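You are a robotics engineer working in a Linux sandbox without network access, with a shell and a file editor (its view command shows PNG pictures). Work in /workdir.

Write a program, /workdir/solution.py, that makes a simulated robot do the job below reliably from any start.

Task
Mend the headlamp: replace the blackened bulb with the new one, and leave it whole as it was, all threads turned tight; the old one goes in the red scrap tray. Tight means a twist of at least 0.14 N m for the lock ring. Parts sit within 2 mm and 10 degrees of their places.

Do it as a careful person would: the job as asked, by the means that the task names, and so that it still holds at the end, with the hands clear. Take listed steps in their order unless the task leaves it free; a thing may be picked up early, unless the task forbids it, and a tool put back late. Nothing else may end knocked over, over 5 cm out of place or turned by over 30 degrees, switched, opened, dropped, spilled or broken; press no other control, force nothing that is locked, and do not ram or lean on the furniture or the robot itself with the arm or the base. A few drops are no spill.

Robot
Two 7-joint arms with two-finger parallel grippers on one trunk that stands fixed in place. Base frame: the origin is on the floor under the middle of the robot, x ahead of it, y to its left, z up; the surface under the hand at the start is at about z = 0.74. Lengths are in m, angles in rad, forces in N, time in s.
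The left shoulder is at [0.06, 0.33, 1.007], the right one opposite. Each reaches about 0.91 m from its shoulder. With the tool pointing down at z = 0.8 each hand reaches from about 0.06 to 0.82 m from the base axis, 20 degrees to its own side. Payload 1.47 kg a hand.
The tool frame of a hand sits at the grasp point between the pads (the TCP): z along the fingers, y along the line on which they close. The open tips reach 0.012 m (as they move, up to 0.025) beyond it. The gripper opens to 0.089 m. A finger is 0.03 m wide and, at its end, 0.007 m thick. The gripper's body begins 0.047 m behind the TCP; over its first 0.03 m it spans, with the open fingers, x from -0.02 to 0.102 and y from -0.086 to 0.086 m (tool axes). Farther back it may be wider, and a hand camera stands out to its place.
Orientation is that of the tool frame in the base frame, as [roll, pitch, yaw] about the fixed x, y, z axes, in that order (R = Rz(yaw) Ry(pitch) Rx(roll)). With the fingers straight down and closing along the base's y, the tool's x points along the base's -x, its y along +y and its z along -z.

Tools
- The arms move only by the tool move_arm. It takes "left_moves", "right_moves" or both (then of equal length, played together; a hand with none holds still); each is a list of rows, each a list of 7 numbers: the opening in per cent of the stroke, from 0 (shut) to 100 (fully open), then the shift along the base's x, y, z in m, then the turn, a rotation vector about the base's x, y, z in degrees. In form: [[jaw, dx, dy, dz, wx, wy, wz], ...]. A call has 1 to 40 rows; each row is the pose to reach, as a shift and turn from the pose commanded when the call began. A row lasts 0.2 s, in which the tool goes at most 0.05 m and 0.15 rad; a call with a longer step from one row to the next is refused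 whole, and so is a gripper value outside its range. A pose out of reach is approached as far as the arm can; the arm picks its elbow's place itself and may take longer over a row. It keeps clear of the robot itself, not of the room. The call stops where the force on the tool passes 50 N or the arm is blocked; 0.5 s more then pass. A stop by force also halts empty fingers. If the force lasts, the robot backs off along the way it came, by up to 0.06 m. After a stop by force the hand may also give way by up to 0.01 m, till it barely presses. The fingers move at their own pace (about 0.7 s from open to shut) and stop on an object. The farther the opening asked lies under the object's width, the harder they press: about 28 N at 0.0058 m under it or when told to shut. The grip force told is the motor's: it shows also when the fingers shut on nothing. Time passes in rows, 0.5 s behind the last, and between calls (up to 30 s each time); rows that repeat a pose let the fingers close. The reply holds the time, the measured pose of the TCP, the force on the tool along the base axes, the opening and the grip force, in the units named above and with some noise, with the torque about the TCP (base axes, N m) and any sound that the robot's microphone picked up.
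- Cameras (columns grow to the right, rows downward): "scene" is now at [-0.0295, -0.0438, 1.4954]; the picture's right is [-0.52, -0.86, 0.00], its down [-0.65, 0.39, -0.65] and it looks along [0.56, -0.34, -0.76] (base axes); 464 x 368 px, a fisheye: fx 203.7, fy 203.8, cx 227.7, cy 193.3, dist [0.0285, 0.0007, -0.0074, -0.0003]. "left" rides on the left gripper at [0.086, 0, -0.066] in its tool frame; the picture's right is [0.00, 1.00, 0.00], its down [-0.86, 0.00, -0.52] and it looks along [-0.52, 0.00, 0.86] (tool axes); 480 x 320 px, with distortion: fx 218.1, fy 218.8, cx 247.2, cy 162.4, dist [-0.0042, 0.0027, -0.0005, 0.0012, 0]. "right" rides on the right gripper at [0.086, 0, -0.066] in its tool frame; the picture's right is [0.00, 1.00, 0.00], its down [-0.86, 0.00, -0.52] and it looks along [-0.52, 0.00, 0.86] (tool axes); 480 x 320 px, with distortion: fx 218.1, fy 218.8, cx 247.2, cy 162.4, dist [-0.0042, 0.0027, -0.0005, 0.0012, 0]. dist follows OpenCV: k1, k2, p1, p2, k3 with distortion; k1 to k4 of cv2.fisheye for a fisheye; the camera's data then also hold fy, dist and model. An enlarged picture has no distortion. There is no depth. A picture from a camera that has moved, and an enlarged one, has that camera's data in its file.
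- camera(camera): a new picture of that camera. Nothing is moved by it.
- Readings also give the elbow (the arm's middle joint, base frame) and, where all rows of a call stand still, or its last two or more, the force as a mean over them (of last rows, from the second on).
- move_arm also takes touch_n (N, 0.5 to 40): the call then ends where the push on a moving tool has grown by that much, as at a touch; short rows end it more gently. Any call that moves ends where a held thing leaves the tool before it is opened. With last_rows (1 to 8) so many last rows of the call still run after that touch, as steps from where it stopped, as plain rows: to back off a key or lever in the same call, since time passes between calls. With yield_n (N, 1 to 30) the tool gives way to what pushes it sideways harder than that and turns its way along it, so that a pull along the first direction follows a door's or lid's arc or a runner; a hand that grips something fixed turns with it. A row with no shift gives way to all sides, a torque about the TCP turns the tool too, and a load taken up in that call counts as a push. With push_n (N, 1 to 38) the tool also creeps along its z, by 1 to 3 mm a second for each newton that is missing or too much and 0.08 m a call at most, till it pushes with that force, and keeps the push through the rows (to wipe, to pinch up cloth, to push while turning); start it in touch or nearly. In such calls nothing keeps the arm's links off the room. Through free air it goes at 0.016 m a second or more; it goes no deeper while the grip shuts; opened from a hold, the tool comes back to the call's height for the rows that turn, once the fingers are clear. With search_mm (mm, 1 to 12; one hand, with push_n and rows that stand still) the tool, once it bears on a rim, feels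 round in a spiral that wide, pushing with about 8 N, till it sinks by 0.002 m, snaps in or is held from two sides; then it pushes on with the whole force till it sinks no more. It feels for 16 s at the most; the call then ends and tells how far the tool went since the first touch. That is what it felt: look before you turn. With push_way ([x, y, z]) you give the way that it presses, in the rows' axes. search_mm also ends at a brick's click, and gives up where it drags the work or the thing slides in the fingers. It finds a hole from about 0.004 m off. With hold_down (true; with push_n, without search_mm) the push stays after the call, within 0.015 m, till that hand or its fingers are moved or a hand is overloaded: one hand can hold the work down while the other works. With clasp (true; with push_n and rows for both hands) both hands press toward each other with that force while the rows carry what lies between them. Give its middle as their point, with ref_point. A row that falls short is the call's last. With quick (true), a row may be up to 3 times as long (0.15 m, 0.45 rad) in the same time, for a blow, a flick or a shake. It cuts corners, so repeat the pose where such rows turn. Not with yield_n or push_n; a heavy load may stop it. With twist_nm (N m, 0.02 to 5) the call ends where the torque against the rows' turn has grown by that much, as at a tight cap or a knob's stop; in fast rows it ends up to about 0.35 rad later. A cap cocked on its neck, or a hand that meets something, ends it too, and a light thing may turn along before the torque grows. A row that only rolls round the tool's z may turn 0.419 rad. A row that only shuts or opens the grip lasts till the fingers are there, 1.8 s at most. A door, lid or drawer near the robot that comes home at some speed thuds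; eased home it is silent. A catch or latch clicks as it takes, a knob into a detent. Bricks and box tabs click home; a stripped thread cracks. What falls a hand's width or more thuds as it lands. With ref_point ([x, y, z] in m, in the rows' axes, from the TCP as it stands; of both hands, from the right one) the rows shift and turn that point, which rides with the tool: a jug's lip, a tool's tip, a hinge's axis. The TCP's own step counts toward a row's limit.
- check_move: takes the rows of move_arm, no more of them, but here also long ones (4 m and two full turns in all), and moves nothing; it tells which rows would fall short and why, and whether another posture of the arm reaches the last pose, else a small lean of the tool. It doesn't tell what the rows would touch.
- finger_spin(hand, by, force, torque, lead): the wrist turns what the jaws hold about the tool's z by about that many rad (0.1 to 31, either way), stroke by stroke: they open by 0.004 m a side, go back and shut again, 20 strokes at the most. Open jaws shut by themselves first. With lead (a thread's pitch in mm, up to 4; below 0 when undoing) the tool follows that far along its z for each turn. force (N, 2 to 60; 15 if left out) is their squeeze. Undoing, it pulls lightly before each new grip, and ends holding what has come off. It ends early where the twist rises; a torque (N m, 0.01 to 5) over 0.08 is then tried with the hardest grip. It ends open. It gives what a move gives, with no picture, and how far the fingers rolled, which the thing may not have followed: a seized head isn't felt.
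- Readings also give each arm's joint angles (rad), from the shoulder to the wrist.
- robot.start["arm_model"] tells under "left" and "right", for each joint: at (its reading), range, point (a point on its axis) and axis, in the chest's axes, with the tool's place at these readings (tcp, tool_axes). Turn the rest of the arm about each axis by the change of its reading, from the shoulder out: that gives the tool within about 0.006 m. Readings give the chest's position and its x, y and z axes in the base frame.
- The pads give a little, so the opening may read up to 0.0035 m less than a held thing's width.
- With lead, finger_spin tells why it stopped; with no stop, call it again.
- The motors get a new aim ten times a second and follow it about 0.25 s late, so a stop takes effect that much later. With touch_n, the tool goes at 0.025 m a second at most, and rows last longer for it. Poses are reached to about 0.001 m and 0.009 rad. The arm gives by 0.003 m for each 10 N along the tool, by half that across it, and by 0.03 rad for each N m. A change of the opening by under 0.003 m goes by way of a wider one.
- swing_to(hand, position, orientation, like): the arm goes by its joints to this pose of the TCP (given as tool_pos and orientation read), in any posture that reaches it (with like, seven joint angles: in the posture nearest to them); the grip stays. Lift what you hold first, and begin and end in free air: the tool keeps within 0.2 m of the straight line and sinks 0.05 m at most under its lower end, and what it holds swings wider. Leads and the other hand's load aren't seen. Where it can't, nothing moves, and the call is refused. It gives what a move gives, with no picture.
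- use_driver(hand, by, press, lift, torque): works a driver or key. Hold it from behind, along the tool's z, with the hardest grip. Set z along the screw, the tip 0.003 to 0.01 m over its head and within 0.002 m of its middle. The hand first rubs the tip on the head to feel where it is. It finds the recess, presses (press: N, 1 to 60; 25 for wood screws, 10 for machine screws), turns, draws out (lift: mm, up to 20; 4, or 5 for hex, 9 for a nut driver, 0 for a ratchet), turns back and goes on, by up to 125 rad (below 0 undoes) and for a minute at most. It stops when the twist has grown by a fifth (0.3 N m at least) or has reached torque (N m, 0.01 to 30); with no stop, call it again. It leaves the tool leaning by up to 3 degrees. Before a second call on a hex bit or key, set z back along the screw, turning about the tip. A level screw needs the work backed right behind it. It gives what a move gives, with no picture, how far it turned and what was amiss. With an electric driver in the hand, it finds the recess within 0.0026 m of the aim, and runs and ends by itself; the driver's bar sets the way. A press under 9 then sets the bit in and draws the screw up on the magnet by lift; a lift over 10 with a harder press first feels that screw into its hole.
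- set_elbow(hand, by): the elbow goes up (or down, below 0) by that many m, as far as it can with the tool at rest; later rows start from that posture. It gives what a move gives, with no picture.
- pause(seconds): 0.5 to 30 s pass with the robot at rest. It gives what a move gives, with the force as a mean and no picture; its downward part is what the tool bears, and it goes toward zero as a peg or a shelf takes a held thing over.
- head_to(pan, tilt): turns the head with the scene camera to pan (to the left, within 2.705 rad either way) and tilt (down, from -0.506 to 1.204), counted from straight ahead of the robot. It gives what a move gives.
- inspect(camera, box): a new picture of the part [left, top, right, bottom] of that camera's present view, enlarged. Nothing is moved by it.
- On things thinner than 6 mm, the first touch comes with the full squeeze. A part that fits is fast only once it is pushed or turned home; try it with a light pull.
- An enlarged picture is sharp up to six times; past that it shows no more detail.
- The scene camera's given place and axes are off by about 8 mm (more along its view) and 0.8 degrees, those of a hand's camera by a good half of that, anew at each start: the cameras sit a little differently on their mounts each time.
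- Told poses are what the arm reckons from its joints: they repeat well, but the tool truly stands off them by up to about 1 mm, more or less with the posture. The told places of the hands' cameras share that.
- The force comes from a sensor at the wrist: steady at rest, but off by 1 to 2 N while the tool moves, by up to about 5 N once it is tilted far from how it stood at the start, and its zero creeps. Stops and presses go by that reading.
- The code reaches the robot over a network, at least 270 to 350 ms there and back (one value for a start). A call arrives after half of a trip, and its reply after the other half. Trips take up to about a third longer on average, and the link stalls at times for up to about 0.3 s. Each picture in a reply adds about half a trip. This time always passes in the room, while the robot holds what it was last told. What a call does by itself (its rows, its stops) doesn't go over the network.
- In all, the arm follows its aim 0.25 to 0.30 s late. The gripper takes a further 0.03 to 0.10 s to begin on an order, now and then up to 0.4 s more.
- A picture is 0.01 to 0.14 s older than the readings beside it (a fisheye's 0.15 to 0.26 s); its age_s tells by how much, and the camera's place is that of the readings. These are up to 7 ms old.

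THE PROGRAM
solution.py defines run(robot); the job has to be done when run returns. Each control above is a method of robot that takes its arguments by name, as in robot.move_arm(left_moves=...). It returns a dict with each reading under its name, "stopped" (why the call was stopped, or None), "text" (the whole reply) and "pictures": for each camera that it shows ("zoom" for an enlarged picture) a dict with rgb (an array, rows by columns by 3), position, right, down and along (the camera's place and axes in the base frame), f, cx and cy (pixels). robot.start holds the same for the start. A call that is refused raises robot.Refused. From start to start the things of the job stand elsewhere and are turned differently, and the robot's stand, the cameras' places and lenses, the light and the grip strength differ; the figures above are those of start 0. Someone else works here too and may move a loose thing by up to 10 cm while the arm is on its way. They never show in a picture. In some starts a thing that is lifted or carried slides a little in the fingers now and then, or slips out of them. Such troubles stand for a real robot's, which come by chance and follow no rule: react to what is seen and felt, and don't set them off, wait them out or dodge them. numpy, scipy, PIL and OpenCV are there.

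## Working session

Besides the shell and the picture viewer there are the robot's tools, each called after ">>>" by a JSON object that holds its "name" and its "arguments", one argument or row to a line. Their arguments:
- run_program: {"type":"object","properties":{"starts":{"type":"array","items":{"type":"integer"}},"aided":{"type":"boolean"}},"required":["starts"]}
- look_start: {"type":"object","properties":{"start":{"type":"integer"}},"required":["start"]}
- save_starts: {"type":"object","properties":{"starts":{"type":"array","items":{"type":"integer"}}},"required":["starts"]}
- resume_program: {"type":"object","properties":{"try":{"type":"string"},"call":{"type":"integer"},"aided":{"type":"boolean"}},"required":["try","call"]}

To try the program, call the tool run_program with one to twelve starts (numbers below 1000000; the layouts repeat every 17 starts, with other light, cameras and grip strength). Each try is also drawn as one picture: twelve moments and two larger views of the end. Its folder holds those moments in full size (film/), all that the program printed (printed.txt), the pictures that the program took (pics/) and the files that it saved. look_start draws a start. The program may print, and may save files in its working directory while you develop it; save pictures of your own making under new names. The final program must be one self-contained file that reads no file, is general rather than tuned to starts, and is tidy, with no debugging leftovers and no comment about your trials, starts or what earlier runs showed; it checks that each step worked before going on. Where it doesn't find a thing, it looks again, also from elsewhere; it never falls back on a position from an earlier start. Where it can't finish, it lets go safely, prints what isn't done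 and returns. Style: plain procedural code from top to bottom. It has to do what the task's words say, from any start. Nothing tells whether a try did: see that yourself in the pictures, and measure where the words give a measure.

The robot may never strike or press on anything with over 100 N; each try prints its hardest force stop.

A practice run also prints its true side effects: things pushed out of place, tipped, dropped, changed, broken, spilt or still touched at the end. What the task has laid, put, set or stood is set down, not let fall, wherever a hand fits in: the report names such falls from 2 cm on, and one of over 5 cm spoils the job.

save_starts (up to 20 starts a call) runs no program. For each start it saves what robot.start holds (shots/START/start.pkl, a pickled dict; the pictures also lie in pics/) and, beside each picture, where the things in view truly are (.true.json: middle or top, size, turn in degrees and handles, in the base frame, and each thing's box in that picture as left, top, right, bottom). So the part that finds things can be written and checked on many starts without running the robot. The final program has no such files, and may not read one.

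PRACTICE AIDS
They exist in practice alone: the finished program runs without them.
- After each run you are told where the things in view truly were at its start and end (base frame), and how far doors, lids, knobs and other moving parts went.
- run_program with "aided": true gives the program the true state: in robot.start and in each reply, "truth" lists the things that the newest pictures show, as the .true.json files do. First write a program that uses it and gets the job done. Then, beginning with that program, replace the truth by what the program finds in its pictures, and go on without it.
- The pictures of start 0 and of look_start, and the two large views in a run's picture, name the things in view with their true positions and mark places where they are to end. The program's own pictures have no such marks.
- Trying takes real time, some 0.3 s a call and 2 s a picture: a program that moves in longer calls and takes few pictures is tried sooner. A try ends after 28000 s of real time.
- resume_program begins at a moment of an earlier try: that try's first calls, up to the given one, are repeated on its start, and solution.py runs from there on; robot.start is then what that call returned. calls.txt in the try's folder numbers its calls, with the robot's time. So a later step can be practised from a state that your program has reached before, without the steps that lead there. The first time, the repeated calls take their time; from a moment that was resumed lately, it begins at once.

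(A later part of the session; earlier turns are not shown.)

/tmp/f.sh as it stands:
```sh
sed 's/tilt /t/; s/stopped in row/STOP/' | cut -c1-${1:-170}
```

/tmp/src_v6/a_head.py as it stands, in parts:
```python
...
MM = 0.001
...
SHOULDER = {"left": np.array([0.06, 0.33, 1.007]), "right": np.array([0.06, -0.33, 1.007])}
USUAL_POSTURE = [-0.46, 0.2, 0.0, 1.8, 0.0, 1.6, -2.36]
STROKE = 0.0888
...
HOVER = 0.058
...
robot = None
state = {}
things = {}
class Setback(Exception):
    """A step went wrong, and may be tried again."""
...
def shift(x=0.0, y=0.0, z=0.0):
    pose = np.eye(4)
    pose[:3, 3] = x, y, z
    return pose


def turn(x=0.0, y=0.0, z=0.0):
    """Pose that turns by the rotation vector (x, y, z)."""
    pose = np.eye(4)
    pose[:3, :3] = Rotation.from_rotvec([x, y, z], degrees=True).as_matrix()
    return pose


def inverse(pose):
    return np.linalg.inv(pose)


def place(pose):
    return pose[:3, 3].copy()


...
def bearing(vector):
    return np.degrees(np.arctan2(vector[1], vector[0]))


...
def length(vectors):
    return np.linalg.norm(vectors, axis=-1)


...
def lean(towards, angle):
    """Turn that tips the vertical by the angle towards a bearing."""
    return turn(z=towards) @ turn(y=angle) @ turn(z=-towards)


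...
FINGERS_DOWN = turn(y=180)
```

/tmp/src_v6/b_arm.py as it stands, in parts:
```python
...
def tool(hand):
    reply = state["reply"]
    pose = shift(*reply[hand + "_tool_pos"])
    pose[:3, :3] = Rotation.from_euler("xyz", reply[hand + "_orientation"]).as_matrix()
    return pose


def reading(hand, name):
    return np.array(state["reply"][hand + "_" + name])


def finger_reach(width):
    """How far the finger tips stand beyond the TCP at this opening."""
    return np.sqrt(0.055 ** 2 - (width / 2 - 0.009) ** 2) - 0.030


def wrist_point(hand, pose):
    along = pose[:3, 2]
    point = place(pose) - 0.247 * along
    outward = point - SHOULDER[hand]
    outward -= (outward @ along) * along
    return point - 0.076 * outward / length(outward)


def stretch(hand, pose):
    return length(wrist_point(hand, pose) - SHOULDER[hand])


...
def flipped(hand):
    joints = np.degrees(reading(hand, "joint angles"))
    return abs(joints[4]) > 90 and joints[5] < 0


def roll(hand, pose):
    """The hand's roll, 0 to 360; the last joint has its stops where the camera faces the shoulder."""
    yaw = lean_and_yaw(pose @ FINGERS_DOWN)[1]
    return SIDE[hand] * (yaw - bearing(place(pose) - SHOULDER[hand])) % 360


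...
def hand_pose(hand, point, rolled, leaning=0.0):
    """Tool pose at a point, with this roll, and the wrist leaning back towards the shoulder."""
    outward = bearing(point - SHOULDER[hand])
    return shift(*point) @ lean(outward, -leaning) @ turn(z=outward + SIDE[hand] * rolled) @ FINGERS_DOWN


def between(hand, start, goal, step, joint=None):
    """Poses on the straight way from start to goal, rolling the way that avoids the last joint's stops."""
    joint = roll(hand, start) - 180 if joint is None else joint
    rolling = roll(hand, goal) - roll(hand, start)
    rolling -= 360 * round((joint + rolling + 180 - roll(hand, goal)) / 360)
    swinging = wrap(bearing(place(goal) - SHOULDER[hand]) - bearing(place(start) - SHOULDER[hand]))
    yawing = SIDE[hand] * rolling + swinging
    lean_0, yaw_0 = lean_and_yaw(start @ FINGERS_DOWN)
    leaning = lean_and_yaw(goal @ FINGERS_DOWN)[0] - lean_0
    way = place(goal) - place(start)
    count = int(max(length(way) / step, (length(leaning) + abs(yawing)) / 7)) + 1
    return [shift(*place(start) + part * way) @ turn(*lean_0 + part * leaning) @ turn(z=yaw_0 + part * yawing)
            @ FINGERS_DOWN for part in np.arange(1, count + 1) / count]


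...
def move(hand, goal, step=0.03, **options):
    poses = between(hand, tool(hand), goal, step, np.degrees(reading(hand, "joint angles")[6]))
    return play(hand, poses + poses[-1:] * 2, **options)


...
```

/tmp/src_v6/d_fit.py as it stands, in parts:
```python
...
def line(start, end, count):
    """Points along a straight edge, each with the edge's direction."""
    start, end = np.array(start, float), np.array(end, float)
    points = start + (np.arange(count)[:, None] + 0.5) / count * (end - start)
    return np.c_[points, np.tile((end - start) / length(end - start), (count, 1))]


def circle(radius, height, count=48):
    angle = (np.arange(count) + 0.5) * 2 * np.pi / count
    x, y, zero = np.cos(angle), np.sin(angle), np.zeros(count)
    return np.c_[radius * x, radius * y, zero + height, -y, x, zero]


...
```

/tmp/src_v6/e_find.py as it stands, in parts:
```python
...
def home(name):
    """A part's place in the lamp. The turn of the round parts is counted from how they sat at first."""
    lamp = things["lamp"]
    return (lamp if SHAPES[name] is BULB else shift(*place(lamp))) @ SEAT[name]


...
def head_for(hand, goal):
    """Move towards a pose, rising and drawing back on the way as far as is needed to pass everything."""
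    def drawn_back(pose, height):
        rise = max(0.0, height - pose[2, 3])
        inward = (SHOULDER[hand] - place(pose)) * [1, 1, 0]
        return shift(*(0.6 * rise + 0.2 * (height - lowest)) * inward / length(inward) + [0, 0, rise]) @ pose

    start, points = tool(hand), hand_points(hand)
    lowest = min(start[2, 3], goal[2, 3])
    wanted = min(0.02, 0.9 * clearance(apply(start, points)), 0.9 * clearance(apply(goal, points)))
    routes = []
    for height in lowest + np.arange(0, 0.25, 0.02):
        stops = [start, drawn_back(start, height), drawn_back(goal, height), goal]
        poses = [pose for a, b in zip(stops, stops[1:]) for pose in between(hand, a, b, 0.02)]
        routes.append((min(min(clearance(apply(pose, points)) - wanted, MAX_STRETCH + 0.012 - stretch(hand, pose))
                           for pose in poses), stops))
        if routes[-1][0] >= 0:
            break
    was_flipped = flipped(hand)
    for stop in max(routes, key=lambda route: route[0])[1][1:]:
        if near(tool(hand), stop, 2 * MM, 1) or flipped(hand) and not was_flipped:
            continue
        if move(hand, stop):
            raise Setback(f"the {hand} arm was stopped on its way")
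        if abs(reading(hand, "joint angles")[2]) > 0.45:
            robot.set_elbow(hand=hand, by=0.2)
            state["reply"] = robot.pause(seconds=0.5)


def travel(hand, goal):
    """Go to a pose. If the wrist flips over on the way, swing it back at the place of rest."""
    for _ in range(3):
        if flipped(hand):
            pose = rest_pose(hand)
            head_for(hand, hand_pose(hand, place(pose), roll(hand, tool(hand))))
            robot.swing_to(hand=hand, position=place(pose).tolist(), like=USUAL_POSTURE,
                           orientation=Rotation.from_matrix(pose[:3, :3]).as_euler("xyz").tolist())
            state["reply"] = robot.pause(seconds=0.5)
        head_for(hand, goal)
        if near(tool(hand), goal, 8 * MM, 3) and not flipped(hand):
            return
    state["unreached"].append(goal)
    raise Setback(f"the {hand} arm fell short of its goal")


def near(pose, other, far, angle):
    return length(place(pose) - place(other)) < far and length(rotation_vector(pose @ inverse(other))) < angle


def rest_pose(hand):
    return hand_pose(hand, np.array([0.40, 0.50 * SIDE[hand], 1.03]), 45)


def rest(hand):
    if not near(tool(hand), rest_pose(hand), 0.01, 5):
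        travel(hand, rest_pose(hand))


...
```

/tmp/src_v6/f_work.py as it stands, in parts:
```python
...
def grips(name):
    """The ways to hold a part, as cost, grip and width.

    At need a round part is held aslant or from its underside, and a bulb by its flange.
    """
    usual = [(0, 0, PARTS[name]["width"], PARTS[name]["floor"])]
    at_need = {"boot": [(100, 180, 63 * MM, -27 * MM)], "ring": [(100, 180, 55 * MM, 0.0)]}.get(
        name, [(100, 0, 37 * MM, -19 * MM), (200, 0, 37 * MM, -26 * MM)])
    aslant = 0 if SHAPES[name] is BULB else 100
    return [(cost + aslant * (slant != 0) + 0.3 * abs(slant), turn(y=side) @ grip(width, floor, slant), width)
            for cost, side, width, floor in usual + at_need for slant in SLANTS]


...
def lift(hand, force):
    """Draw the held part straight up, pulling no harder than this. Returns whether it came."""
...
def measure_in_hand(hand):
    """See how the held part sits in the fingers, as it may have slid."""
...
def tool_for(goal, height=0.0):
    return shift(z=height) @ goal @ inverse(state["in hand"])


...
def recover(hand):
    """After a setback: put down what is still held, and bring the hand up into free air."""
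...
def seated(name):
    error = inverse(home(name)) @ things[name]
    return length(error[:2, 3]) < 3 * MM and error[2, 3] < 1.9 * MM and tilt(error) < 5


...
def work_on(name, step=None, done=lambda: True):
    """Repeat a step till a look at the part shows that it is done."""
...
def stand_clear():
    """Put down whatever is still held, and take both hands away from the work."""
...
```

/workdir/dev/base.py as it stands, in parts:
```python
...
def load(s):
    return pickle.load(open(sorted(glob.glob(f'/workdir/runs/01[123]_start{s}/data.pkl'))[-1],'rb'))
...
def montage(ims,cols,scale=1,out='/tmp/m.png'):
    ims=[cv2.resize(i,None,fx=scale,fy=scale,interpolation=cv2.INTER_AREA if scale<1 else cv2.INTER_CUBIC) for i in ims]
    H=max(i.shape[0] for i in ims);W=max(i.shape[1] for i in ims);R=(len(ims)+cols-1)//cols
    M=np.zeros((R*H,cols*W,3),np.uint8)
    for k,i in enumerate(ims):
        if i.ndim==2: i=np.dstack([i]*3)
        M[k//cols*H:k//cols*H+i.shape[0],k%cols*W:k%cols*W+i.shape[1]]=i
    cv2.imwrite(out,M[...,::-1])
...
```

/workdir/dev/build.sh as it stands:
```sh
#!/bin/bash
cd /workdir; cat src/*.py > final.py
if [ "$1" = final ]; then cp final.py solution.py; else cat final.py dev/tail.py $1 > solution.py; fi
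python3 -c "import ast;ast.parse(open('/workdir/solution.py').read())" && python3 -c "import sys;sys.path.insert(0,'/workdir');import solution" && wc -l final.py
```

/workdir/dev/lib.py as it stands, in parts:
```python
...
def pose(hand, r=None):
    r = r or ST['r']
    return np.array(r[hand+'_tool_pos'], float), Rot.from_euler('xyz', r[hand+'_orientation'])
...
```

View /workdir/runs/039_start111/film.png

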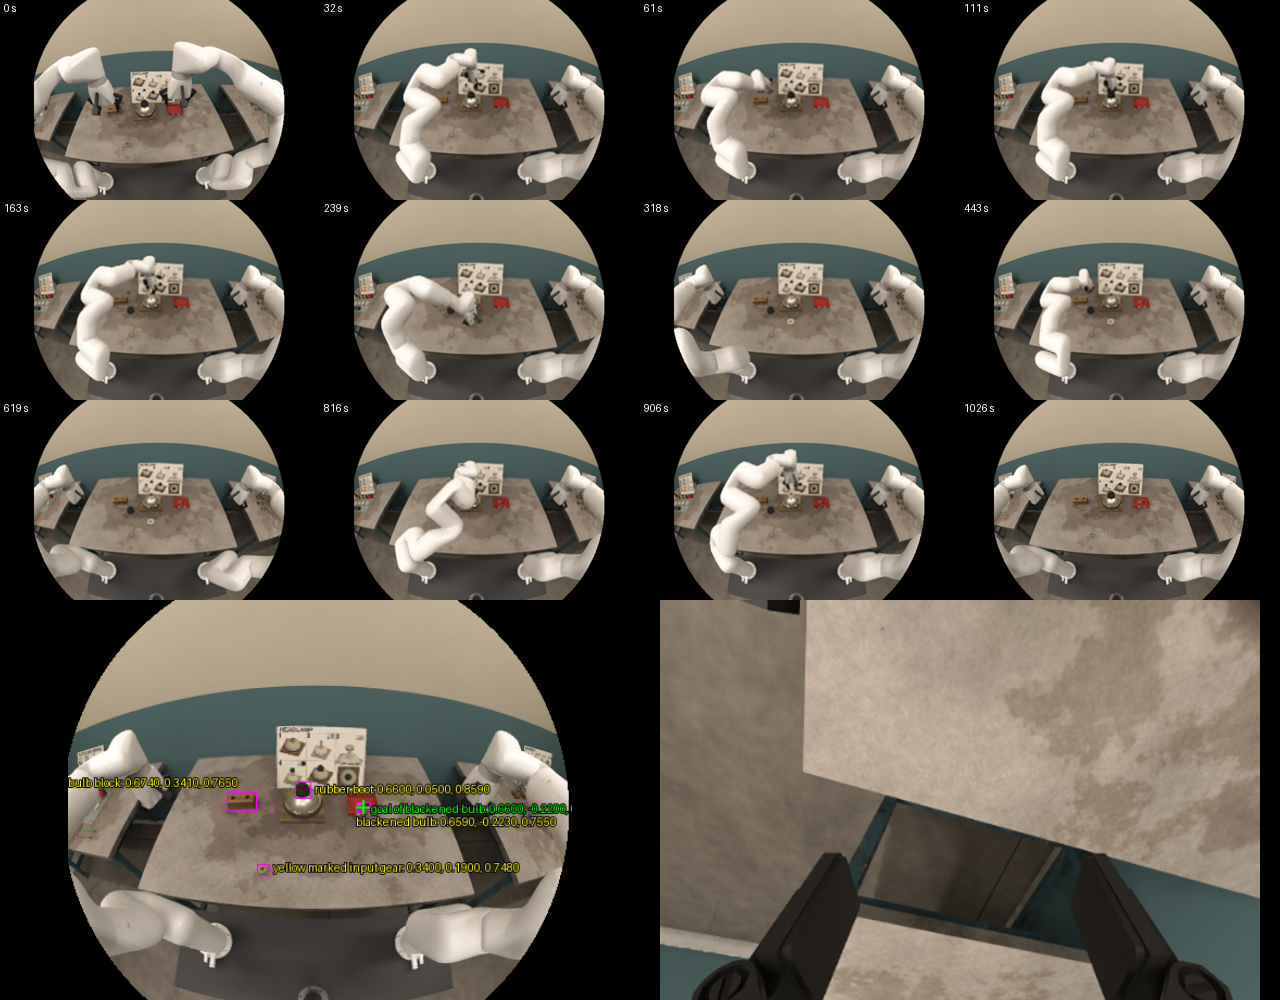

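```bash
cd /workdir && for f in runs/0[23][0-9]_*/log.txt; do n=$(grep -cE "q3 -?(9[0-9]|1[0-9][0-9]) " $f); [ $n -gt 0 ] && echo $f $n short $(grep -E "q3 -?(9[0-9]|1[0-9][0-9]) " $f | grep -c "SHORT\|blocked"); done; python3 -c "
import pickle,glob
s=pickle.load(open(sorted(glob.glob('shots/*/start.pkl'))[0],'rb'))
print([j['range'] for j in s['arm_model']['left']['joints']] if 'joints' in s['arm_model']['left'] else s['arm_model']['left'])" | cut -c1-900; cat dev/resume.py
```

```text
runs/033_start50/log.txt 4 short 2
runs/037_start12/log.txt 33 short 0
runs/037_start18/log.txt 2 short 0
runs/038_start22/log.txt 32 short 15
runs/039_start111/log.txt 200 short 0
{'at': [0.47019, 0.03089, 0.11414, 1.49802, -0.00332, 1.6146, -2.55726], 'range': [[-3.05433, 3.05433], [-2.02458, 2.05949], [-3.05433, 3.05433], [-0.05236, 3.15905], [-3.05433, 3.05433], [-1.65806, 3.10669], [-3.05433, 3.05433]], 'point': [[0.06, 0.33, 0.0], [0.06, 0.33, 0.0], [0.068, 0.3259, 0.2929], [0.1118, 0.297, 0.2913], [0.3947, 0.1103, 0.3831], [0.3947, 0.1103, 0.3831], [0.458, 0.0684, 0.286]], 'axis': [[0.0, 0.0, -1.0], [0.453, 0.8915, 0.0], [-0.0275, 0.014, -0.9995], [0.5516, 0.8341, -0.0035], [-0.8335, 0.551, -0.0422], [0.5515, 0.8342, -0.0001], [0.0014, -0.0008, 1.0]], 'slides': [False, False, False, False, False, False, False], 'tcp': [0.4578, 0.0686, 0.1362], 'tool_axes': [[-1.0, -0.0001, 0.0014], [-0.0001, 1.0, 0.0008], [-0.0014, 0.0008, -1.0]]}
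# usage: resume.py RUN SNAP BODYFILE -> builds solution.py that restores the snapshot and runs body()
import sys,pickle,base64,zlib,json,subprocess,numpy as np
run,snap,body=sys.argv[1:4]
S=pickle.load(open(f'/workdir/{run}/{snap}.pkl','rb')); S['state'].pop('head',None)
import glob
lens={}
from PIL import Image
for h in ('left','right','scene'):
    f=sorted(glob.glob(f'/workdir/{run}/pics/*_{h}.json'))[-1 if h=='scene' else 0]
    p=json.load(open(f)); p={k:np.array(v) if isinstance(v,list) else v for k,v in p.items()}; p['rgb']=np.zeros_like(np.array(Image.open(f[:-5]+'.png').convert('RGB'))); lens[h]=p
S['state']['lens']=lens
txt=f'''
import base64,zlib
def _run(r):
    global robot
    robot=r; S=_pickle.loads(zlib.decompress(base64.b64decode({base64.b64encode(zlib.compress(pickle.dumps(S)))!r})))
    things.update(S['things']); state.update(S['state']); r.r.camera(camera='left'); state['reply']=r.r.pause(seconds=0.5)
    body()
'''+open(body).read()
open('/tmp/res.py','w').write(txt); subprocess.run(['/workdir/dev/build.sh','/tmp/res.py'])
```

```bash
cd /workdir && python3 - <<'E'
def sub(f,a,b):
    s=open(f).read(); assert s.count(a)==1,(f,a,s.count(a)); open(f,'w').write(s.replace(a,b))
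E_='src/e_find.py'; F='src/f_work.py'; B='src/b_arm.py'
sub(F,'[(100, 0, 37 * MM, -19 * MM), (200, 0, 37 * MM, -26 * MM)]','[(100, 0, 34 * MM, -19 * MM), (200, 0, 34 * MM, -26 * MM)]')
sub(E_,'''    """Go to a pose. If the wrist flips over on the way, swing it back at the place of rest."""
    for _ in range(3):
        if flipped(hand):
''','''    """Go to a pose. A wrist or shoulder that has flipped over is first swung back, at the place of rest."""
    for _ in range(3):
        if flipped(hand) or abs(joint(hand, 3)) > 90:
''')
sub(E_,'''abs(reading(hand, "joint angles")[2]) > 0.45:''','''abs(joint(hand, 3)) > 26:''')
sub(B,'''    joints = np.degrees(reading(hand, "joint angles"))
    return abs(joints[4]) > 90 and joints[5] < 0
''','''    return abs(joint(hand, 5)) > 90 and joint(hand, 6) < 0
''')
sub(B,'''def finger_reach(width):''','''def joint(hand, number):
    return np.degrees(reading(hand, "joint angles")[number - 1])


def finger_reach(width):''')
sub(B,'''def between(hand, start, goal, step, joint=None):''','''def between(hand, start, goal, step, last_joint=None):''')
sub(B,'''    joint = roll(hand, start) - 180 if joint is None else joint
''','''    last_joint = roll(hand, start) - 180 if last_joint is None else last_joint
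''')
sub(B,'''round((joint + rolling''','''round((last_joint + rolling''')
sub(B,'''step, np.degrees(reading(hand, "joint angles")[6]))''','''step, joint(hand, 7))''')
sub(F,'''np.degrees(reading(hand, "joint angles")[6]))''','''joint(hand, 7))''')
E
grep -n "joint" src/*.py | cut -c1-150; ls runs/039_start111/snap*; cat > /tmp/body.py <<'E'
def body():
    undone=[1,2,3]
    state["opening"]["left"]=0.0; state["hand"]="left"; state["held"]="new bulb"
    state["in hand"]=inverse(tool("left"))@things["new bulb"]
    lift("left",20)
    travel("left", tool_for(home("new bulb"), HOVER))
    measure_in_hand("left")
    recover("left")
    state["seen"].discard("new bulb")
    work_on("new bulb", fit_new_bulb, lambda: seated("new bulb"))
    stand_clear()
E
python3 dev/resume.py runs/039_start111 snap_247 /tmp/body.py; sed -n 256,262p runs/039_start111/calls.txt; grep " c25[89] " runs/039_start111/log.txt | /tmp/f.sh
```

```text
src/b_arm.py:14:def joint(hand, number):
src/b_arm.py:15:    return np.degrees(reading(hand, "joint angles")[number - 1])
src/b_arm.py:44:    return abs(joint(hand, 5)) > 90 and joint(hand, 6) < 0
src/b_arm.py:48:    """The hand's roll, 0 to 360; the last joint has its stops where the camera faces the shoulder."""
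src/b_arm.py:64:def between(hand, start, goal, step, last_joint=None):
src/b_arm.py:65:    """Poses on the straight way from start to goal, rolling the way that avoids the last joint's stops."""
src/b_arm.py:66:    last_joint = roll(hand, start) - 180 if last_joint is None else last_joint
src/b_arm.py:68:    rolling -= 360 * round((last_joint + rolling + 180 - roll(hand, goal)) / 360)
src/b_arm.py:100:    poses = between(hand, tool(hand), goal, step, joint(hand, 7))
src/e_find.py:149:        if abs(joint(hand, 3)) > 26:
src/e_find.py:157:        if flipped(hand) or abs(joint(hand, 3)) > 90:
src/f_work.py:263:    return max(0.0, 158 - way * SIDE[hand] * joint(hand, 7))
runs/039_start111/snap_009.pkl
runs/039_start111/snap_033.pkl
runs/039_start111/snap_057.pkl
runs/039_start111/snap_072.pkl
runs/039_start111/snap_078.pkl
runs/039_start111/snap_085.pkl
runs/039_start111/snap_108.pkl
runs/039_start111/snap_114.pkl
runs/039_start111/snap_121.pkl
runs/039_start111/snap_127.pkl
runs/039_start111/snap_133.pkl
runs/039_start111/snap_153.pkl
runs/039_start111/snap_159.pkl
runs/039_start111/snap_177.pkl
runs/039_start111/snap_197.pkl
runs/039_start111/snap_203.pkl
runs/039_start111/snap_213.pkl
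runs/039_start111/snap_227.pkl
runs/039_start111/snap_229.pkl
runs/039_start111/snap_247.pkl
runs/039_start111/snap_272.pkl
runs/039_start111/snap_286.pkl
runs/039_start111/snap_305.pkl
runs/039_start111/snap_327.pkl
runs/039_start111/snap_331.pkl
runs/039_start111/snap_357.pkl
runs/039_start111/snap_376.pkl
runs/039_start111/snap_397.pkl
runs/039_start111/snap_419.pkl
1432 final.py
256 634.1 s move_arm
257 637.0 s move_arm
258 638.4 s move_arm
259 640.0 s move_arm
260 642.6 s move_arm
261 644.6 s move_arm
262 647.5 s move_arm
 638.4 c258     l 3  [442.  -70.7 771.3] t53.9@171 yaw 176.1 q3 156 q5 -109 q6 30 q7 159 roll 222 st 364 w 34.0 F [ 0.2  0.5 -0.1] Mz -0.090   
 640.0 c259     l 2  [442.  -70.6 771.3] t54.0@171 yaw 176.1 q3 156 q5 -109 q6 30 q7 159 roll 222 st 364 w 18.1 F [0.2 0.4 0.1] Mz -0.060   
 640.0 c259 > lift left 20
```

>>> {"name": "resume_program", "arguments": {
  "try": "039_start111",
  "call": 259
}}

```text
start 111: the program crashed; ended at 655 s after 8 calls; force stops 0; side effects: hl bulb is still touched; picture: runs/040_start111/film.png
truly, at the start (base frame, m): new bulb middle [0.78, 0.284, 0.751], turned 76.0 degrees; rubber boot middle [0.66, 0.05, 0.859], turned -90.0 degrees; scrap top [0.66, -0.22, 0.744], turned -90.0 degrees; yellow marked input gear middle [0.34, 0.19, 0.748], turned -102.0 degrees
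truly, at the end (base frame, m): new bulb middle [0.4, 0.505, 0.985], turned -82.0 degrees; lock ring middle [0.46, 0.049, 0.747], turned -103.0 degrees; rubber boot middle [0.571, 0.229, 0.766], turned -80.0 degrees; blackened bulb middle [0.659, -0.223, 0.755], turned -148.0 degrees; scrap top [0.66, -0.22, 0.744], turned -90.0 degrees; bulb block middle [0.674, 0.341, 0.765], turned -86.0 degrees; yellow marked input gear middle [0.34, 0.19, 0.748], turned -102.0 degrees
Traceback (most recent call last):
  File "solution.py", line 1491, in run
    try: _run(_R(r))
         ~~~~^^^^^^^
  File "solution.py", line 1503, in _run
    body()
    ~~~~^^
  File "solution.py", line 1509, in body
    travel("left", tool_for(home("new bulb"), HOVER))
    ~~~~~~^^^^^^^^^^^^^^^^^^^^^^^^^^^^^^^^^^^^^^^^^^^
  File "solution.py", line 680, in travel
    robot.swing_to(hand=hand, position=place(pose).tolist(), like=USUAL_POSTURE,
    ~~~~~~~~~~~~~~^^^^^^^^^^^^^^^^^^^^^^^^^^^^^^^^^^^^^^^^^^^^^^^^^^^^^^^^^^^^^^
  File "solution.py", line 1449, in f
    _n[0]+=1; x=getattr(s.r,k)(**a)
                ~~~~~~~~~~~~~~^^^^^
Refused: it found no way there; nothing moved
```

```bash
cd /workdir && python3 - <<'E'
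def sub(f,a,b):
    s=open(f).read(); assert s.count(a)==1,(f,a,s.count(a)); open(f,'w').write(s.replace(a,b))
E_='src/e_find.py'
s=open(E_).read(); a=s.index('def travel('); b=s.index('def near(')
s=s[:a]+'''def swing_wrist_back(hand):
    """Undo a flip of the wrist, in the free air at the place of rest."""
    pose = rest_pose(hand)
    head_for(hand, hand_pose(hand, place(pose), roll(hand, tool(hand))))
    robot.swing_to(hand=hand, position=place(pose).tolist(),
                   orientation=Rotation.from_matrix(pose[:3, :3]).as_euler("xyz").tolist(),
                   like=reading(hand, "joint angles")[:4].tolist() + WRIST_AT_REST)
    state["reply"] = robot.pause(seconds=0.5)


def travel(hand, goal):
    for _ in range(3):
        if flipped(hand):
            swing_wrist_back(hand)
        head_for(hand, goal)
        if near(tool(hand), goal, 8 * MM, 3) and not flipped(hand):
            return
    state["unreached"].append(goal)
    raise Setback(f"the {hand} arm fell short of its goal")


'''+s[b:]
open(E_,'w').write(s)
sub('src/a_head.py','USUAL_POSTURE = [-0.46, 0.2, 0.0, 1.8, 0.0, 1.6, -2.36]','WRIST_AT_REST = [0.0, 1.3, -2.36]')
E
grep "q3.*roll 45 st 40" runs/039_start111/log.txt | grep " r " | head -2 | /tmp/f.sh; ls runs/038_start22/snap_2[5-7]*; cat > /tmp/body.py <<'E'
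def body():
    state.setdefault("bulb has fallen",True); state["upset"]=False; state["unreached"]=[]
    state["opening"]["left"]=0.0
    travel("left", tool_for(home("new bulb"), HOVER))
    measure_in_hand("left")
    recover("left")
    state["seen"].discard("new bulb")
    work_on("new bulb", fit_new_bulb, lambda: seated("new bulb"))
    stand_clear()
E
python3 dev/resume.py runs/038_start22 snap_269 /tmp/body.py; sed -n 264,267p runs/038_start22/calls.txt
```

```text
  10.2 c4     r 15  [ 399.4 -499.8 1029.5] t0.1@-88 yaw -71.6 q3 -45 q5 -20 q6 77 q7 -116 roll 45 st 406 w 88.7 F [ 0.  -0.1  0.1] Mz 0.000   
  11.6 c5     r 0 {'hand': 'right', 'by': 0.2} [ 399.6 -499.7 1029.5] t0.1@19 yaw -71.5 q3 -25 q5 -9 q6 74 q7 -127 roll 45 st 406 w 88.7 F [0.4 0.1 0. ] Mz 0.010   
runs/038_start22/snap_255.pkl
runs/038_start22/snap_269.pkl
runs/038_start22/snap_273.pkl
runs/038_start22/snap_275.pkl
runs/038_start22/snap_277.pkl
runs/038_start22/snap_279.pkl
1437 final.py
264 714.0 s move_arm
265 717.2 s move_arm
266 722.3 s move_arm
267 723.5 s set_elbow
```

>>> {"name": "resume_program", "arguments": {
  "try": "038_start22",
  "call": 266
}}

```text
start 22: the program crashed; ended at 733 s after 6 calls; force stops 0; side effects: hl bulb is still touched; picture: runs/041_start22/film.png
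truly, at the start (base frame, m): new bulb middle [0.704, 0.083, 0.775], turned 157.0 degrees; rubber boot middle [0.66, -0.05, 0.859], turned -90.0 degrees; scrap top [0.66, -0.32, 0.744], turned -90.0 degrees; yellow marked input gear middle [0.34, 0.09, 0.748], turned -102.0 degrees; bulb block middle [0.7, 0.2, 0.765], turned -90.0 degrees
truly, at the end (base frame, m): new bulb middle [0.407, 0.494, 0.988], turned 155.0 degrees; lock ring middle [0.537, -0.214, 0.747], turned -112.0 degrees; rubber boot middle [0.421, 0.026, 0.766], turned -103.0 degrees; blackened bulb middle [0.666, -0.325, 0.76], turned 172.0 degrees; scrap top [0.66, -0.32, 0.744], turned -90.0 degrees; red scrap tray middle [0.66, -0.32, 0.755], turned -90.0 degrees
Traceback (most recent call last):
  File "solution.py", line 1496, in run
    try: _run(_R(r))
         ~~~~^^^^^^^
  File "solution.py", line 1508, in _run
    body()
    ~~~~^^
  File "solution.py", line 1512, in body
    travel("left", tool_for(home("new bulb"), HOVER))
    ~~~~~~^^^^^^^^^^^^^^^^^^^^^^^^^^^^^^^^^^^^^^^^^^^
  File "solution.py", line 687, in travel
    swing_wrist_back(hand)
    ~~~~~~~~~~~~~~~~^^^^^^
  File "solution.py", line 678, in swing_wrist_back
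    robot.swing_to(hand=hand, position=place(pose).tolist(),
    ~~~~~~~~~~~~~~^^^^^^^^^^^^^^^^^^^^^^^^^^^^^^^^^^^^^^^^^^
  File "solution.py", line 1454, in f
    _n[0]+=1; x=getattr(s.r,k)(**a)
                ~~~~~~~~~~~~~~^^^^^
Refused: it found no way there; nothing moved
```

```bash
cd /workdir && grep -v "^ *File\|^  *[a-z~^]" runs/041_start22/log.txt | head -12 | /tmp/f.sh 200; grep -B3 -A2 "like" runs/034_start50/log.txt | /tmp/f.sh 330; grep -c . runs/033_start50/log.txt; grep "q5" runs/033_start50/log.txt | tail -12 | /tmp/f.sh 170
```

```text
 729.5 c1     l 20  [ 399.5  499.8 1030.3] t0.1@-19 yaw 122.3 q3 98 q5 -152 q6 -81 q7 68 roll 96 st 407 w 17.9 F [-0.3 -0.5 -1. ] Mz -0.020   
 731.0 c2     l 0 {'hand': 'left', 'by': 0.2} [ 399.6  499.8 1030.5] t0.1@-41 yaw 122.3 q3 118 q5 -164 q6 -78 q7 80 roll 96 st 407 w 17.9 F [-0.3  0.  -0.7] Mz -0.020   
 732.3 c3     l 0 {'seconds': 0.5} [ 399.5  499.8 1030.2] t0.1@-19 yaw 122.3 q3 118 q5 -164 q6 -78 q7 80 roll 96 st 407 w 17.9 F [-0.4 -0.1 -0.7] Mz -0.010   
 732.3 c4 Traceback (most recent call last):
    _n[0]+=1; x=getattr(s.r,k)(**a)
Refused: it found no way there; nothing moved

 732.3 c4 END tray [ 658.7 -314.5  744. ] t0.0@0 yaw 89.8
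 732.3 c4 END boot [459.7 -50.3 740.7] t0.1@151 yaw -0.1
 732.3 c4 END lamp [660.2 -49.3 855.1] t0.0@0 yaw 179.9
 732.3 c4 END socket [660.2 -49.3 855.1] t0.0@0 yaw 179.9
 732.3 c4 END new bulb [479.9  85.2 754.7] t79.3@160 yaw 103.3
 580.4 c24     l 13  [ 399.9  500.1 1029.9] t0.1@-11 yaw 78.9 q3 -44 q5 -170 q6 -76 q7 43 roll 52 st 407 w 70.5 F [ 0.  -0.5  0.3] Mz 0.000   
 581.5 c25     l 0 {'hand': 'left', 'by': 0.2} [ 399.9  500.  1029.8] t0.1@-11 yaw 78.9 q3 -44 q5 -170 q6 -76 q7 43 roll 52 st 407 w 70.5 F [-0.2 -0.4  0.3] Mz -0.010   
 582.7 c26     l 0 {'hand': 'left', 'by': 0.2} [ 399.9  500.  1029.8] t0.1@-11 yaw 78.9 q3 -44 q5 -170 q6 -76 q7 43 roll 52 st 407 w 70.5 F [-0.2 -0.3  0.3] Mz 0.000   
 588.4 c27     l 0 {'hand': 'left', 'position': [0.4, 0.5, 1.03], 'like': [-0.46, 0.2, 0.0, 1.8, 0.0, 1.6, -2.36], 'orientation': [-3.141592653589793, 0.0, -1.8925468811915385]} [ 400.   499.7 1029.5] t0.1@-18 yaw 71.6 q3 -2 q5 -1 q6 73 q7 -134 roll 45 st 407 w 70.5 F [-0.2 -0.4 -0.1] Mz 0.010   
 591.9 c28     l 13  [522.8 240.4 879.1] t0.2@-146 yaw 41.6 q3 16 q5 -3 q6 49 q7 -125 roll 53 st 412 w 70.5 F [-0.1 -0.6  0.2] Mz -0.010   
 596.6 c30     l 16  [560.4 246.1 877.9] t0.2@109 yaw 136.9 q3 8 q5 -2 q6 51 q7 -32 roll 146 st 447 w 70.5 F [-0.3 -0.5  0.2] Mz -0.010   
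79
```

```bash
cd /workdir && cat > /tmp/body.py <<'E'
def body():
    hand="left"; state["opening"]["left"]=0.0; state["unreached"]=[]
    pose = rest_pose(hand)
    head_for(hand, hand_pose(hand, place(pose), roll(hand, tool(hand))))
    print(np.round(np.degrees(reading(hand,"joint angles"))))
    U=[-0.46, 0.2, 0.0, 1.8, 0.0, 1.6, -2.36]
    for nm,pos,rolled,leaning in [("rest",place(pose),45,0),("roll180",place(pose),180,0),("far",np.array([0.55,0.45,1.1]),180,0),("high",np.array([0.45,0.5,1.2]),180,0),("lean",np.array([0.6,0.5,1.15]),180,40),("lean2",np.array([0.7,0.5,1.2]),180,80)]:
        p=hand_pose(hand,pos,rolled,leaning)
        for ln,like in (("usual",U[:6]+[np.radians(rolled-180)]),("own",reading(hand, "joint angles")[:4].tolist()+[0,1.3,np.radians(rolled-180)])):
            try:
                robot.swing_to(hand=hand, position=place(p).tolist(), orientation=Rotation.from_matrix(p[:3, :3]).as_euler("xyz").tolist(), like=[float(v) for v in like])
                print(nm,ln,"ok",np.round(np.degrees(reading(hand,"joint angles"))))
                if not flipped(hand) and abs(joint(hand,3))<90: return
            except robot.Refused as e: print(nm,ln,e)
E
python3 dev/resume.py runs/038_start22 snap_269 /tmp/body.py
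```

```text
1437 final.py
```

>>> {"name": "resume_program", "arguments": {
  "try": "038_start22",
  "call": 266
}}

```text
start 22: the program ran to its end; ended at 739 s after 16 calls; force stops 0; side effects: hl bulb is still touched; picture: runs/042_start22/film.png
truly, at the start (base frame, m): new bulb middle [0.704, 0.083, 0.775], turned 157.0 degrees; rubber boot middle [0.66, -0.05, 0.859], turned -90.0 degrees; scrap top [0.66, -0.32, 0.744], turned -90.0 degrees; yellow marked input gear middle [0.34, 0.09, 0.748], turned -102.0 degrees; bulb block middle [0.7, 0.2, 0.765], turned -90.0 degrees
truly, at the end (base frame, m): new bulb middle [0.741, 0.514, 1.201], turned -51.0 degrees; lock ring middle [0.537, -0.214, 0.747], turned -112.0 degrees; rubber boot middle [0.421, 0.026, 0.766], turned -103.0 degrees; blackened bulb middle [0.666, -0.325, 0.76], turned 172.0 degrees; scrap top [0.66, -0.32, 0.744], turned -90.0 degrees; red scrap tray middle [0.66, -0.32, 0.755], turned -90.0 degrees
[-158.  -18.  118.   94. -164.  -78.   80.]
rest usual it found no way there; nothing moved
rest own it found no way there; nothing moved
roll180 usual it found no way there; nothing moved
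roll180 own it found no way there; nothing moved
far usual it found no way there; nothing moved
far own it found no way there; nothing moved
high usual it found no way there; nothing moved
high own it found no way there; nothing moved
lean usual it found no way there; nothing moved
lean own it found no way there; nothing moved
lean2 usual ok [-134.  -37.   86.  107.  -55.  -42.   84.]
```

```bash
cd /workdir && python3 - <<'E'
def sub(f,a,b):
    s=open(f).read(); assert s.count(a)==1,(f,a,s.count(a)); open(f,'w').write(s.replace(a,b))
E_='src/e_find.py'
s=open(E_).read(); a=s.index('def swing_wrist_back('); b=s.index('def near(')
s=s[:a]+'''def swing_wrist_back(hand):
    """Undo a flip of the wrist, in the free air at the place of rest."""
    pose = rest_pose(hand)
    head_for(hand, hand_pose(hand, place(pose), roll(hand, tool(hand))))
    try:
        robot.swing_to(hand=hand, position=place(pose).tolist(), like=USUAL_POSTURE,
                       orientation=Rotation.from_matrix(pose[:3, :3]).as_euler("xyz").tolist())
    except robot.Refused:
        print(f"The {hand} wrist cannot be swung back, and works on as it is.")
    state["reply"] = robot.pause(seconds=0.5)


def travel(hand, goal):
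    for tries_left in (2, 1, 0):
        if flipped(hand) and tries_left:
            swing_wrist_back(hand)
        head_for(hand, goal)
        if near(tool(hand), goal, 8 * MM, 3) and not (flipped(hand) and tries_left):
            return
    state["unreached"].append(goal)
    raise Setback(f"the {hand} arm fell short of its goal")


'''+s[b:]
open(E_,'w').write(s)
sub('src/a_head.py','WRIST_AT_REST = [0.0, 1.3, -2.36]','USUAL_POSTURE = [-0.46, 0.2, 0.0, 1.8, 0.0, 1.6, -2.36]')
sub(E_,'''        return shift(*(0.6 * rise + 0.2 * (height - lowest)) * inward / length(inward) + [0, 0, rise]) @ pose
''','''        back = np.clip(stretch(hand, pose) - 0.42, 0, 0.6 * rise + 0.2 * (height - lowest))
        return shift(*back * inward / length(inward) + [0, 0, rise]) @ pose
''')
E
cat > /tmp/body.py <<'E'
def body():
    state.setdefault("bulb has fallen",True); state["upset"]=False; state["unreached"]=[]
    state["opening"]["left"]=0.0; state["held"]="new bulb"; state["hand"]="left"; state["in hand"]=inverse(shift(z=-HOVER)@tool("left"))@things["new bulb"]
    travel("left", tool_for(home("new bulb"), HOVER))
    measure_in_hand("left")
    recover("left")
    state["seen"].discard("new bulb")
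    work_on("new bulb", fit_new_bulb, lambda: seated("new bulb"))
    stand_clear()
E
python3 dev/resume.py runs/038_start22 snap_255 /tmp/body.py
```

```text
1440 final.py
```

>>> {"name": "resume_program", "arguments": {
  "try": "038_start22",
  "call": 264
}}

```text
start 22: the program ran to its end; ended at 1304 s after 266 calls; force stops 0; side effects: none; picture: runs/043_start22/film.png
truly, at the start (base frame, m): new bulb middle [0.704, 0.083, 0.775], turned 157.0 degrees; rubber boot middle [0.66, -0.05, 0.859], turned -90.0 degrees; scrap top [0.66, -0.32, 0.744], turned -90.0 degrees; yellow marked input gear middle [0.34, 0.09, 0.748], turned -102.0 degrees; bulb block middle [0.7, 0.2, 0.765], turned -90.0 degrees
truly, at the end (base frame, m): new bulb middle [0.658, -0.051, 0.846], turned -40.0 degrees; lock ring middle [0.537, -0.214, 0.747], turned -112.0 degrees; rubber boot middle [0.42, 0.042, 0.772], turned 172.0 degrees; blackened bulb middle [0.666, -0.325, 0.76], turned 172.0 degrees; scrap top [0.66, -0.32, 0.744], turned -90.0 degrees; red scrap tray middle [0.66, -0.32, 0.755], turned -90.0 degrees
The left wrist cannot be swung back, and works on as it is.
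The left wrist cannot be swung back, and works on as it is.
Setback: the left arm fell short of its goal
The left wrist cannot be swung back, and works on as it is.
The left wrist cannot be swung back, and works on as it is.
Setback: the left arm fell short of its goal
The left wrist cannot be swung back, and works on as it is.
The left wrist cannot be swung back, and works on as it is.
The left wrist cannot be swung back, and works on as it is.
The left wrist cannot be swung back, and works on as it is.
Setback: the left arm fell short of its goal
The left wrist cannot be swung back, and works on as it is.
The left wrist cannot be swung back, and works on as it is.
```

```bash
cd /workdir && grep -v "LOCATE\|seconds" runs/043_start22/log.txt | head -60 | sed 's/{.hand.: .left., .by.: 0.2}/elbow/; s/F \[.*Mz [-0-9.]*//' | /tmp/f.sh 170
```

```text
 719.0 c1     l 5  [452.8  95.9 887.9] t54.3@158 yaw 162.1 q3 10 q5 -154 q6 16 q7 165 roll 193 st 217 w 17.9    
 725.4 c2     l 23  [654.  -36.3 943.1] t25.3@61 yaw -120.0 q3 39 q5 -9 q6 88 q7 92 roll 272 st 646 w 17.9    
 727.0 c3     l 0 elbow [654.1 -36.  943.6] t25.3@61 yaw -120.0 q3 13 q5 14 q6 89 q7 85 roll 272 st 645 w 17.9    
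 729.5 c5     l 3  [657.8 -37.9 944.3] t25.3@62 yaw -120.0 q3 13 q5 13 q6 93 q7 86 roll 272 st 649 w 17.9    SHORT
 729.5 c5 > measure_in_hand left
 729.5 c6   in hand [ -5.   -0.1 -32.8] t25.8@1 yaw -60.2
 729.5 c6 > recover left
 734.1 c7     l 3  [640.8 -27.4 943.7] t25.2@61 yaw -120.0 q3 5 q5 21 q6 83 q7 81 roll 272 st 630 w 17.9    
 739.2 c8     l 21  [451.   90.2 935.3] t53.2@179 yaw 179.6 q3 8 q5 -93 q6 28 q7 120 roll 211 st 246 w 17.9    
 741.3 c9     l 6  [449.7  89.7 833.2] t53.2@179 yaw 179.6 q3 10 q5 -116 q6 35 q7 147 roll 211 st 248 w 17.9    
 741.3 c9 > measure_in_hand left
 741.3 c10   in hand [ -5.1  -0.2 -32.9] t25.9@1 yaw -60.1
 741.3 c10 > lower left
 744.6 c11     l 3  [450.7  90.7 831.2] t53.2@179 yaw 179.6 q3 10 q5 -117 q6 36 q7 148 roll 211 st 248 w 17.9    
 747.5 c12     l 9 {'touch_n': 5} [450.8  89.5 791.8] t53.1@179 yaw 179.1 q3 10 q5 -122 q6 40 q7 155 roll 211 st 259 w 17.9    
 748.9 c13     l 3  [451.   90.8 790.7] t53.1@179 yaw 179.2 q3 10 q5 -123 q6 40 q7 155 roll 211 st 259 w 17.9    
 753.4 c14     l 27 {'touch_n': 3} [450.5  90.1 775.4] t53.1@179 yaw 179.2 q3 11 q5 -125 q6 42 q7 158 roll 211 st 264 w 17.9  STOP 18 (left hand): the force on the tool c
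 753.4 c14   over -1.0
 753.4 c14 > release left
 754.9 c15     l 2  [450.5  90.  775.5] t53.1@179 yaw 179.3 q3 11 q5 -125 q6 42 q7 158 roll 211 st 264 w 33.5    
 757.2 c16     l 7  [417.7  90.2 799. ] t53.1@179 yaw 179.2 q3 13 q5 -118 q6 41 q7 155 roll 213 st 234 w 33.5    
 759.1 c17     l 5  [394.4  90.6 817.4] t53.1@179 yaw 179.2 q3 14 q5 -112 q6 40 q7 151 roll 215 st 214 w 33.5    
 759.1 c17 > work_on new bulb
 759.1 c17 > find new bulb
 759.1 c17 > examine new bulb True
 762.9 c18     l 14  [478.1 105.1 873.9] t0.4@17 yaw -150.6 q3 3 q5 -0 q6 49 q7 58 roll 238 st 416 w 33.5    
 764.6 c19     l 2  [477.9 105.1 873.9] t0.4@17 yaw -150.6 q3 3 q5 -0 q6 49 q7 58 roll 238 st 416 w 88.8    
 769.8 c22     l 16  [479.8  78.4 887. ] t0.4@151 yaw 115.2 q3 12 q5 -2 q6 51 q7 -32 roll 146 st 431 w 88.8    
 775.0 c25     l 16  [431.1  81.7 861.5] t0.1@109 yaw 18.9 q3 19 q5 -2 q6 45 q7 -126 roll 53 st 384 w 88.8    
 775.0 c27 > plan new bulb
 775.0 c27   plan left tool [451.8  95.5 773.5] t27.0@153 yaw 2.2 slant 55 w 18 goal [660.2 -49.3 854.6] tilt 0.0@0 yaw 179.9 6.0s
 775.0 c27 > grasp left new bulb
 801.9 c28     l 2  [431.2  81.7 861.5] t0.1@109 yaw 18.9 q3 19 q5 -2 q6 45 q7 -126 roll 53 st 384 w 25.6    
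 804.8 c29     l 9  [436.  103.8 809. ] t27.0@153 yaw 2.1 q3 -16 q5 -74 q6 -5 q7 -82 roll 33 st 260 w 25.6    
 807.2 c31     l 3  [436.  103.9 808.9] t27.0@152 yaw 2.3 q3 -15 q5 -71 q6 -6 q7 -85 roll 33 st 260 w 25.6    
 810.0 c32     l 7 {'touch_n': 8} [452.3  95.1 774.3] t26.7@152 yaw 1.6 q3 -4 q5 -116 q6 -5 q7 -40 roll 33 st 282 w 25.6    
 811.5 c33     l 3  [452.2  95.4 773.2] t27.1@152 yaw 1.6 q3 -1 q5 -119 q6 -4 q7 -37 roll 32 st 281 w 25.6    
 813.0 c34     l 2  [452.1  95.3 773.2] t27.1@152 yaw 1.6 q3 -1 q5 -119 q6 -4 q7 -37 roll 32 st 281 w 17.9    
 813.0 c34 > lift left 20
 815.7 c35     l 9 {'touch_n': 20} [451.7  95.5 785. ] t27.1@152 yaw 1.6 q3 -10 q5 -111 q6 -6 q7 -45 roll 32 st 279 w 17.9    
 817.8 c36     l 6  [452.4  94.6 831.1] t27.1@153 yaw 2.0 q3 -63 q5 -117 q6 -23 q7 -31 roll 33 st 278 w 17.9    
 822.3 c37     l 18  [ 399.9  500.4 1030.7] t0.2@-30 yaw 59.5 q3 -87 q5 -147 q6 -83 q7 1 roll 33 st 408 w 17.9    
 823.9 c38     l 0 elbow [ 399.5  500.6 1030.5] t0.2@-30 yaw 59.5 q3 -61 q5 -164 q6 -78 q7 17 roll 33 st 407 w 17.9    
 831.7 c42     l 22  [558.8 161.3 985.9] t35.0@70 yaw 65.6 q3 32 q5 -173 q6 -94 q7 81 roll 84 st 508 w 17.9    SHORT
 832.8 c43     l 0 elbow [558.7 161.5 986.1] t35.0@70 yaw 65.6 q3 32 q5 -173 q6 -94 q7 81 roll 84 st 508 w 17.9    
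 836.0 c45     l 10  [561.4 154.4 984.3] t36.1@71 yaw 66.2 q3 32 q5 -172 q6 -96 q7 82 roll 85 st 509 w 17.9    SHORT
 837.2 c46     l 0 elbow [561.5 154.4 984.2] t36.1@71 yaw 66.2 q3 32 q5 -172 q6 -96 q7 82 roll 85 st 509 w 17.9    
 843.3 c48     l 15  [ 400.9  500.  1028.8] t0.3@-110 yaw 112.0 q3 -19 q5 -176 q6 -76 q7 82 roll 85 st 406 w 17.9    
 849.1 c51     l 22  [558.7 163.4 985.9] t34.8@70 yaw 85.0 q3 34 q5 -175 q6 -95 q7 101 roll 104 st 509 w 17.9    SHORT
 850.3 c52     l 0 elbow [558.4 163.  985.9] t34.8@70 yaw 84.9 q3 34 q5 -175 q6 -95 q7 101 roll 103 st 509 w 17.9    
 852.7 c54     l 10  [559.7 159.3 983.6] t35.3@70 yaw 84.9 q3 34 q5 -175 q6 -95 q7 101 roll 104 st 508 w 17.9    SHORT
 853.9 c55     l 0 elbow [559.7 159.3 983.7] t35.3@70 yaw 84.9 q3 34 q5 -175 q6 -95 q7 101 roll 104 st 508 w 17.9    
 856.8 c57     l 3  [555.6 160.2 983.9] t35.3@70 yaw 84.9 q3 35 q5 -174 q6 -92 q7 100 roll 104 st 505 w 17.9    
 858.4 c58     l 0 elbow [555.6 160.3 984.3] t35.3@70 yaw 84.9 q3 7 q5 -151 q6 -94 q7 91 roll 104 st 505 w 17.9    
 861.1 c60     l 10  [560.6 148.6 982.6] t36.5@71 yaw 84.0 q3 28 q5 -168 q6 -94 q7 98 roll 104 st 508 w 17.9    SHORT
 862.3 c61     l 0 elbow [560.7 148.6 982.5] t36.5@71 yaw 84.1 q3 28 q5 -168 q6 -94 q7 98 roll 104 st 507 w 17.9    
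 864.8 c63     l 10  [561.5 144.5 981.2] t36.9@71 yaw 83.5 q3 27 q5 -168 q6 -96 q7 98 roll 104 st 508 w 17.9    SHORT
 866.1 c64     l 0 elbow [561.1 145.2 981.3] t36.9@71 yaw 83.6 q3 23 q5 -163 q6 -95 q7 96 roll 104 st 507 w 17.9    
 867.5 c65 > recover left
 872.3 c66     l 16  [ 400.1  500.  1030.2] t0.2@-140 yaw 130.3 q3 -19 q5 -177 q6 -76 q7 100 roll 104 st 406 w 17.9    
```

```bash
cd /workdir && cat > /tmp/bend2.py <<'E'
import sys,re; sys.path.insert(0,'/workdir/dev')
from base import *
def bend(hand,pose):
    reach = place(pose) - 0.247 * pose[:3, 2] - SHOULDER[hand]
    reach2 = wrist_point(hand, pose) - SHOULDER[hand]
    out=[]
    for r in (reach2,):
        at_wrist = np.arccos(min(1.0, (r @ r + 0.351 ** 2 - 0.298 ** 2) / (2 * 0.351 * length(r))))
        forearm = lean(bearing(r), np.degrees(np.arccos(r[2] / length(r)) + at_wrist) + 12.6)
        out+=list(np.degrees(np.arcsin(pose[:3,2]@forearm[:3,:2])))
    return out
rows=[]
for f in glob.glob('/workdir/runs/0[234][0-9]_*/log.txt'):
    for l in open(f):
        m=re.search(r' ([lr]) \d+ .*?\[\s*([-\d.]+)\s+([-\d.]+)\s+([-\d.]+)\s*\] tilt ([\d.]+)@([-\d]+) yaw ([-\d.]+) q3 ([-\d]+) q5 ([-\d]+) q6 ([-\d]+) q7 ([-\d]+)',l)
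        if m:
            g=m.groups(); h='left' if g[0]=='l' else 'right'; v=list(map(float,g[1:]))
            if abs(v[7])>90 and v[8]<-25 or abs(v[6])>90: continue
            T=shift(*np.array(v[:3])/1000)@lean(v[4],v[3])@turn(z=v[5])@FINGERS_DOWN
            rows.append((*bend(h,T),v[7],v[8],'039' in f or '035' in f))
R=np.array(rows); im=np.full((700,700,3),255,np.uint8)
for k in range(-60,100,20): cv2.line(im,(0,400-5*k),(700,400-5*k),(200,200,200)); cv2.putText(im,str(k),(0,400-5*k),0,0.4,(0,0,0))
for k in range(0,70,20): cv2.line(im,(50+9*k,0),(50+9*k,700),(200,200,200)); cv2.putText(im,str(k),(50+9*k,690),0,0.4,(0,0,0))
for b,s,q5,q6,n in R:
    c=(255,0,0) if q6<12 else (255,160,0) if abs(q5)>85 else (0,150,0) if n else (120,120,255)
    cv2.circle(im,(int(50+9*abs(s)),int(400-5*b)),2,c,-1)
montage([im],1)
E
python3 /tmp/bend2.py; grep -n "" runs/043_start22/calls.txt | sed -n '310,314p'; head -3 runs/043_start22/calls.txt; wc -l runs/043_start22/calls.txt
```

```text
310:310 836.0 s move_arm
311:311 837.2 s set_elbow
312:312 838.5 s pause
313:313 843.3 s move_arm
314:314 845.0 s pause
1 1.2 s set_elbow
2 4.9 s move_arm
3 6.5 s set_elbow
520 runs/043_start22/calls.txt
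```

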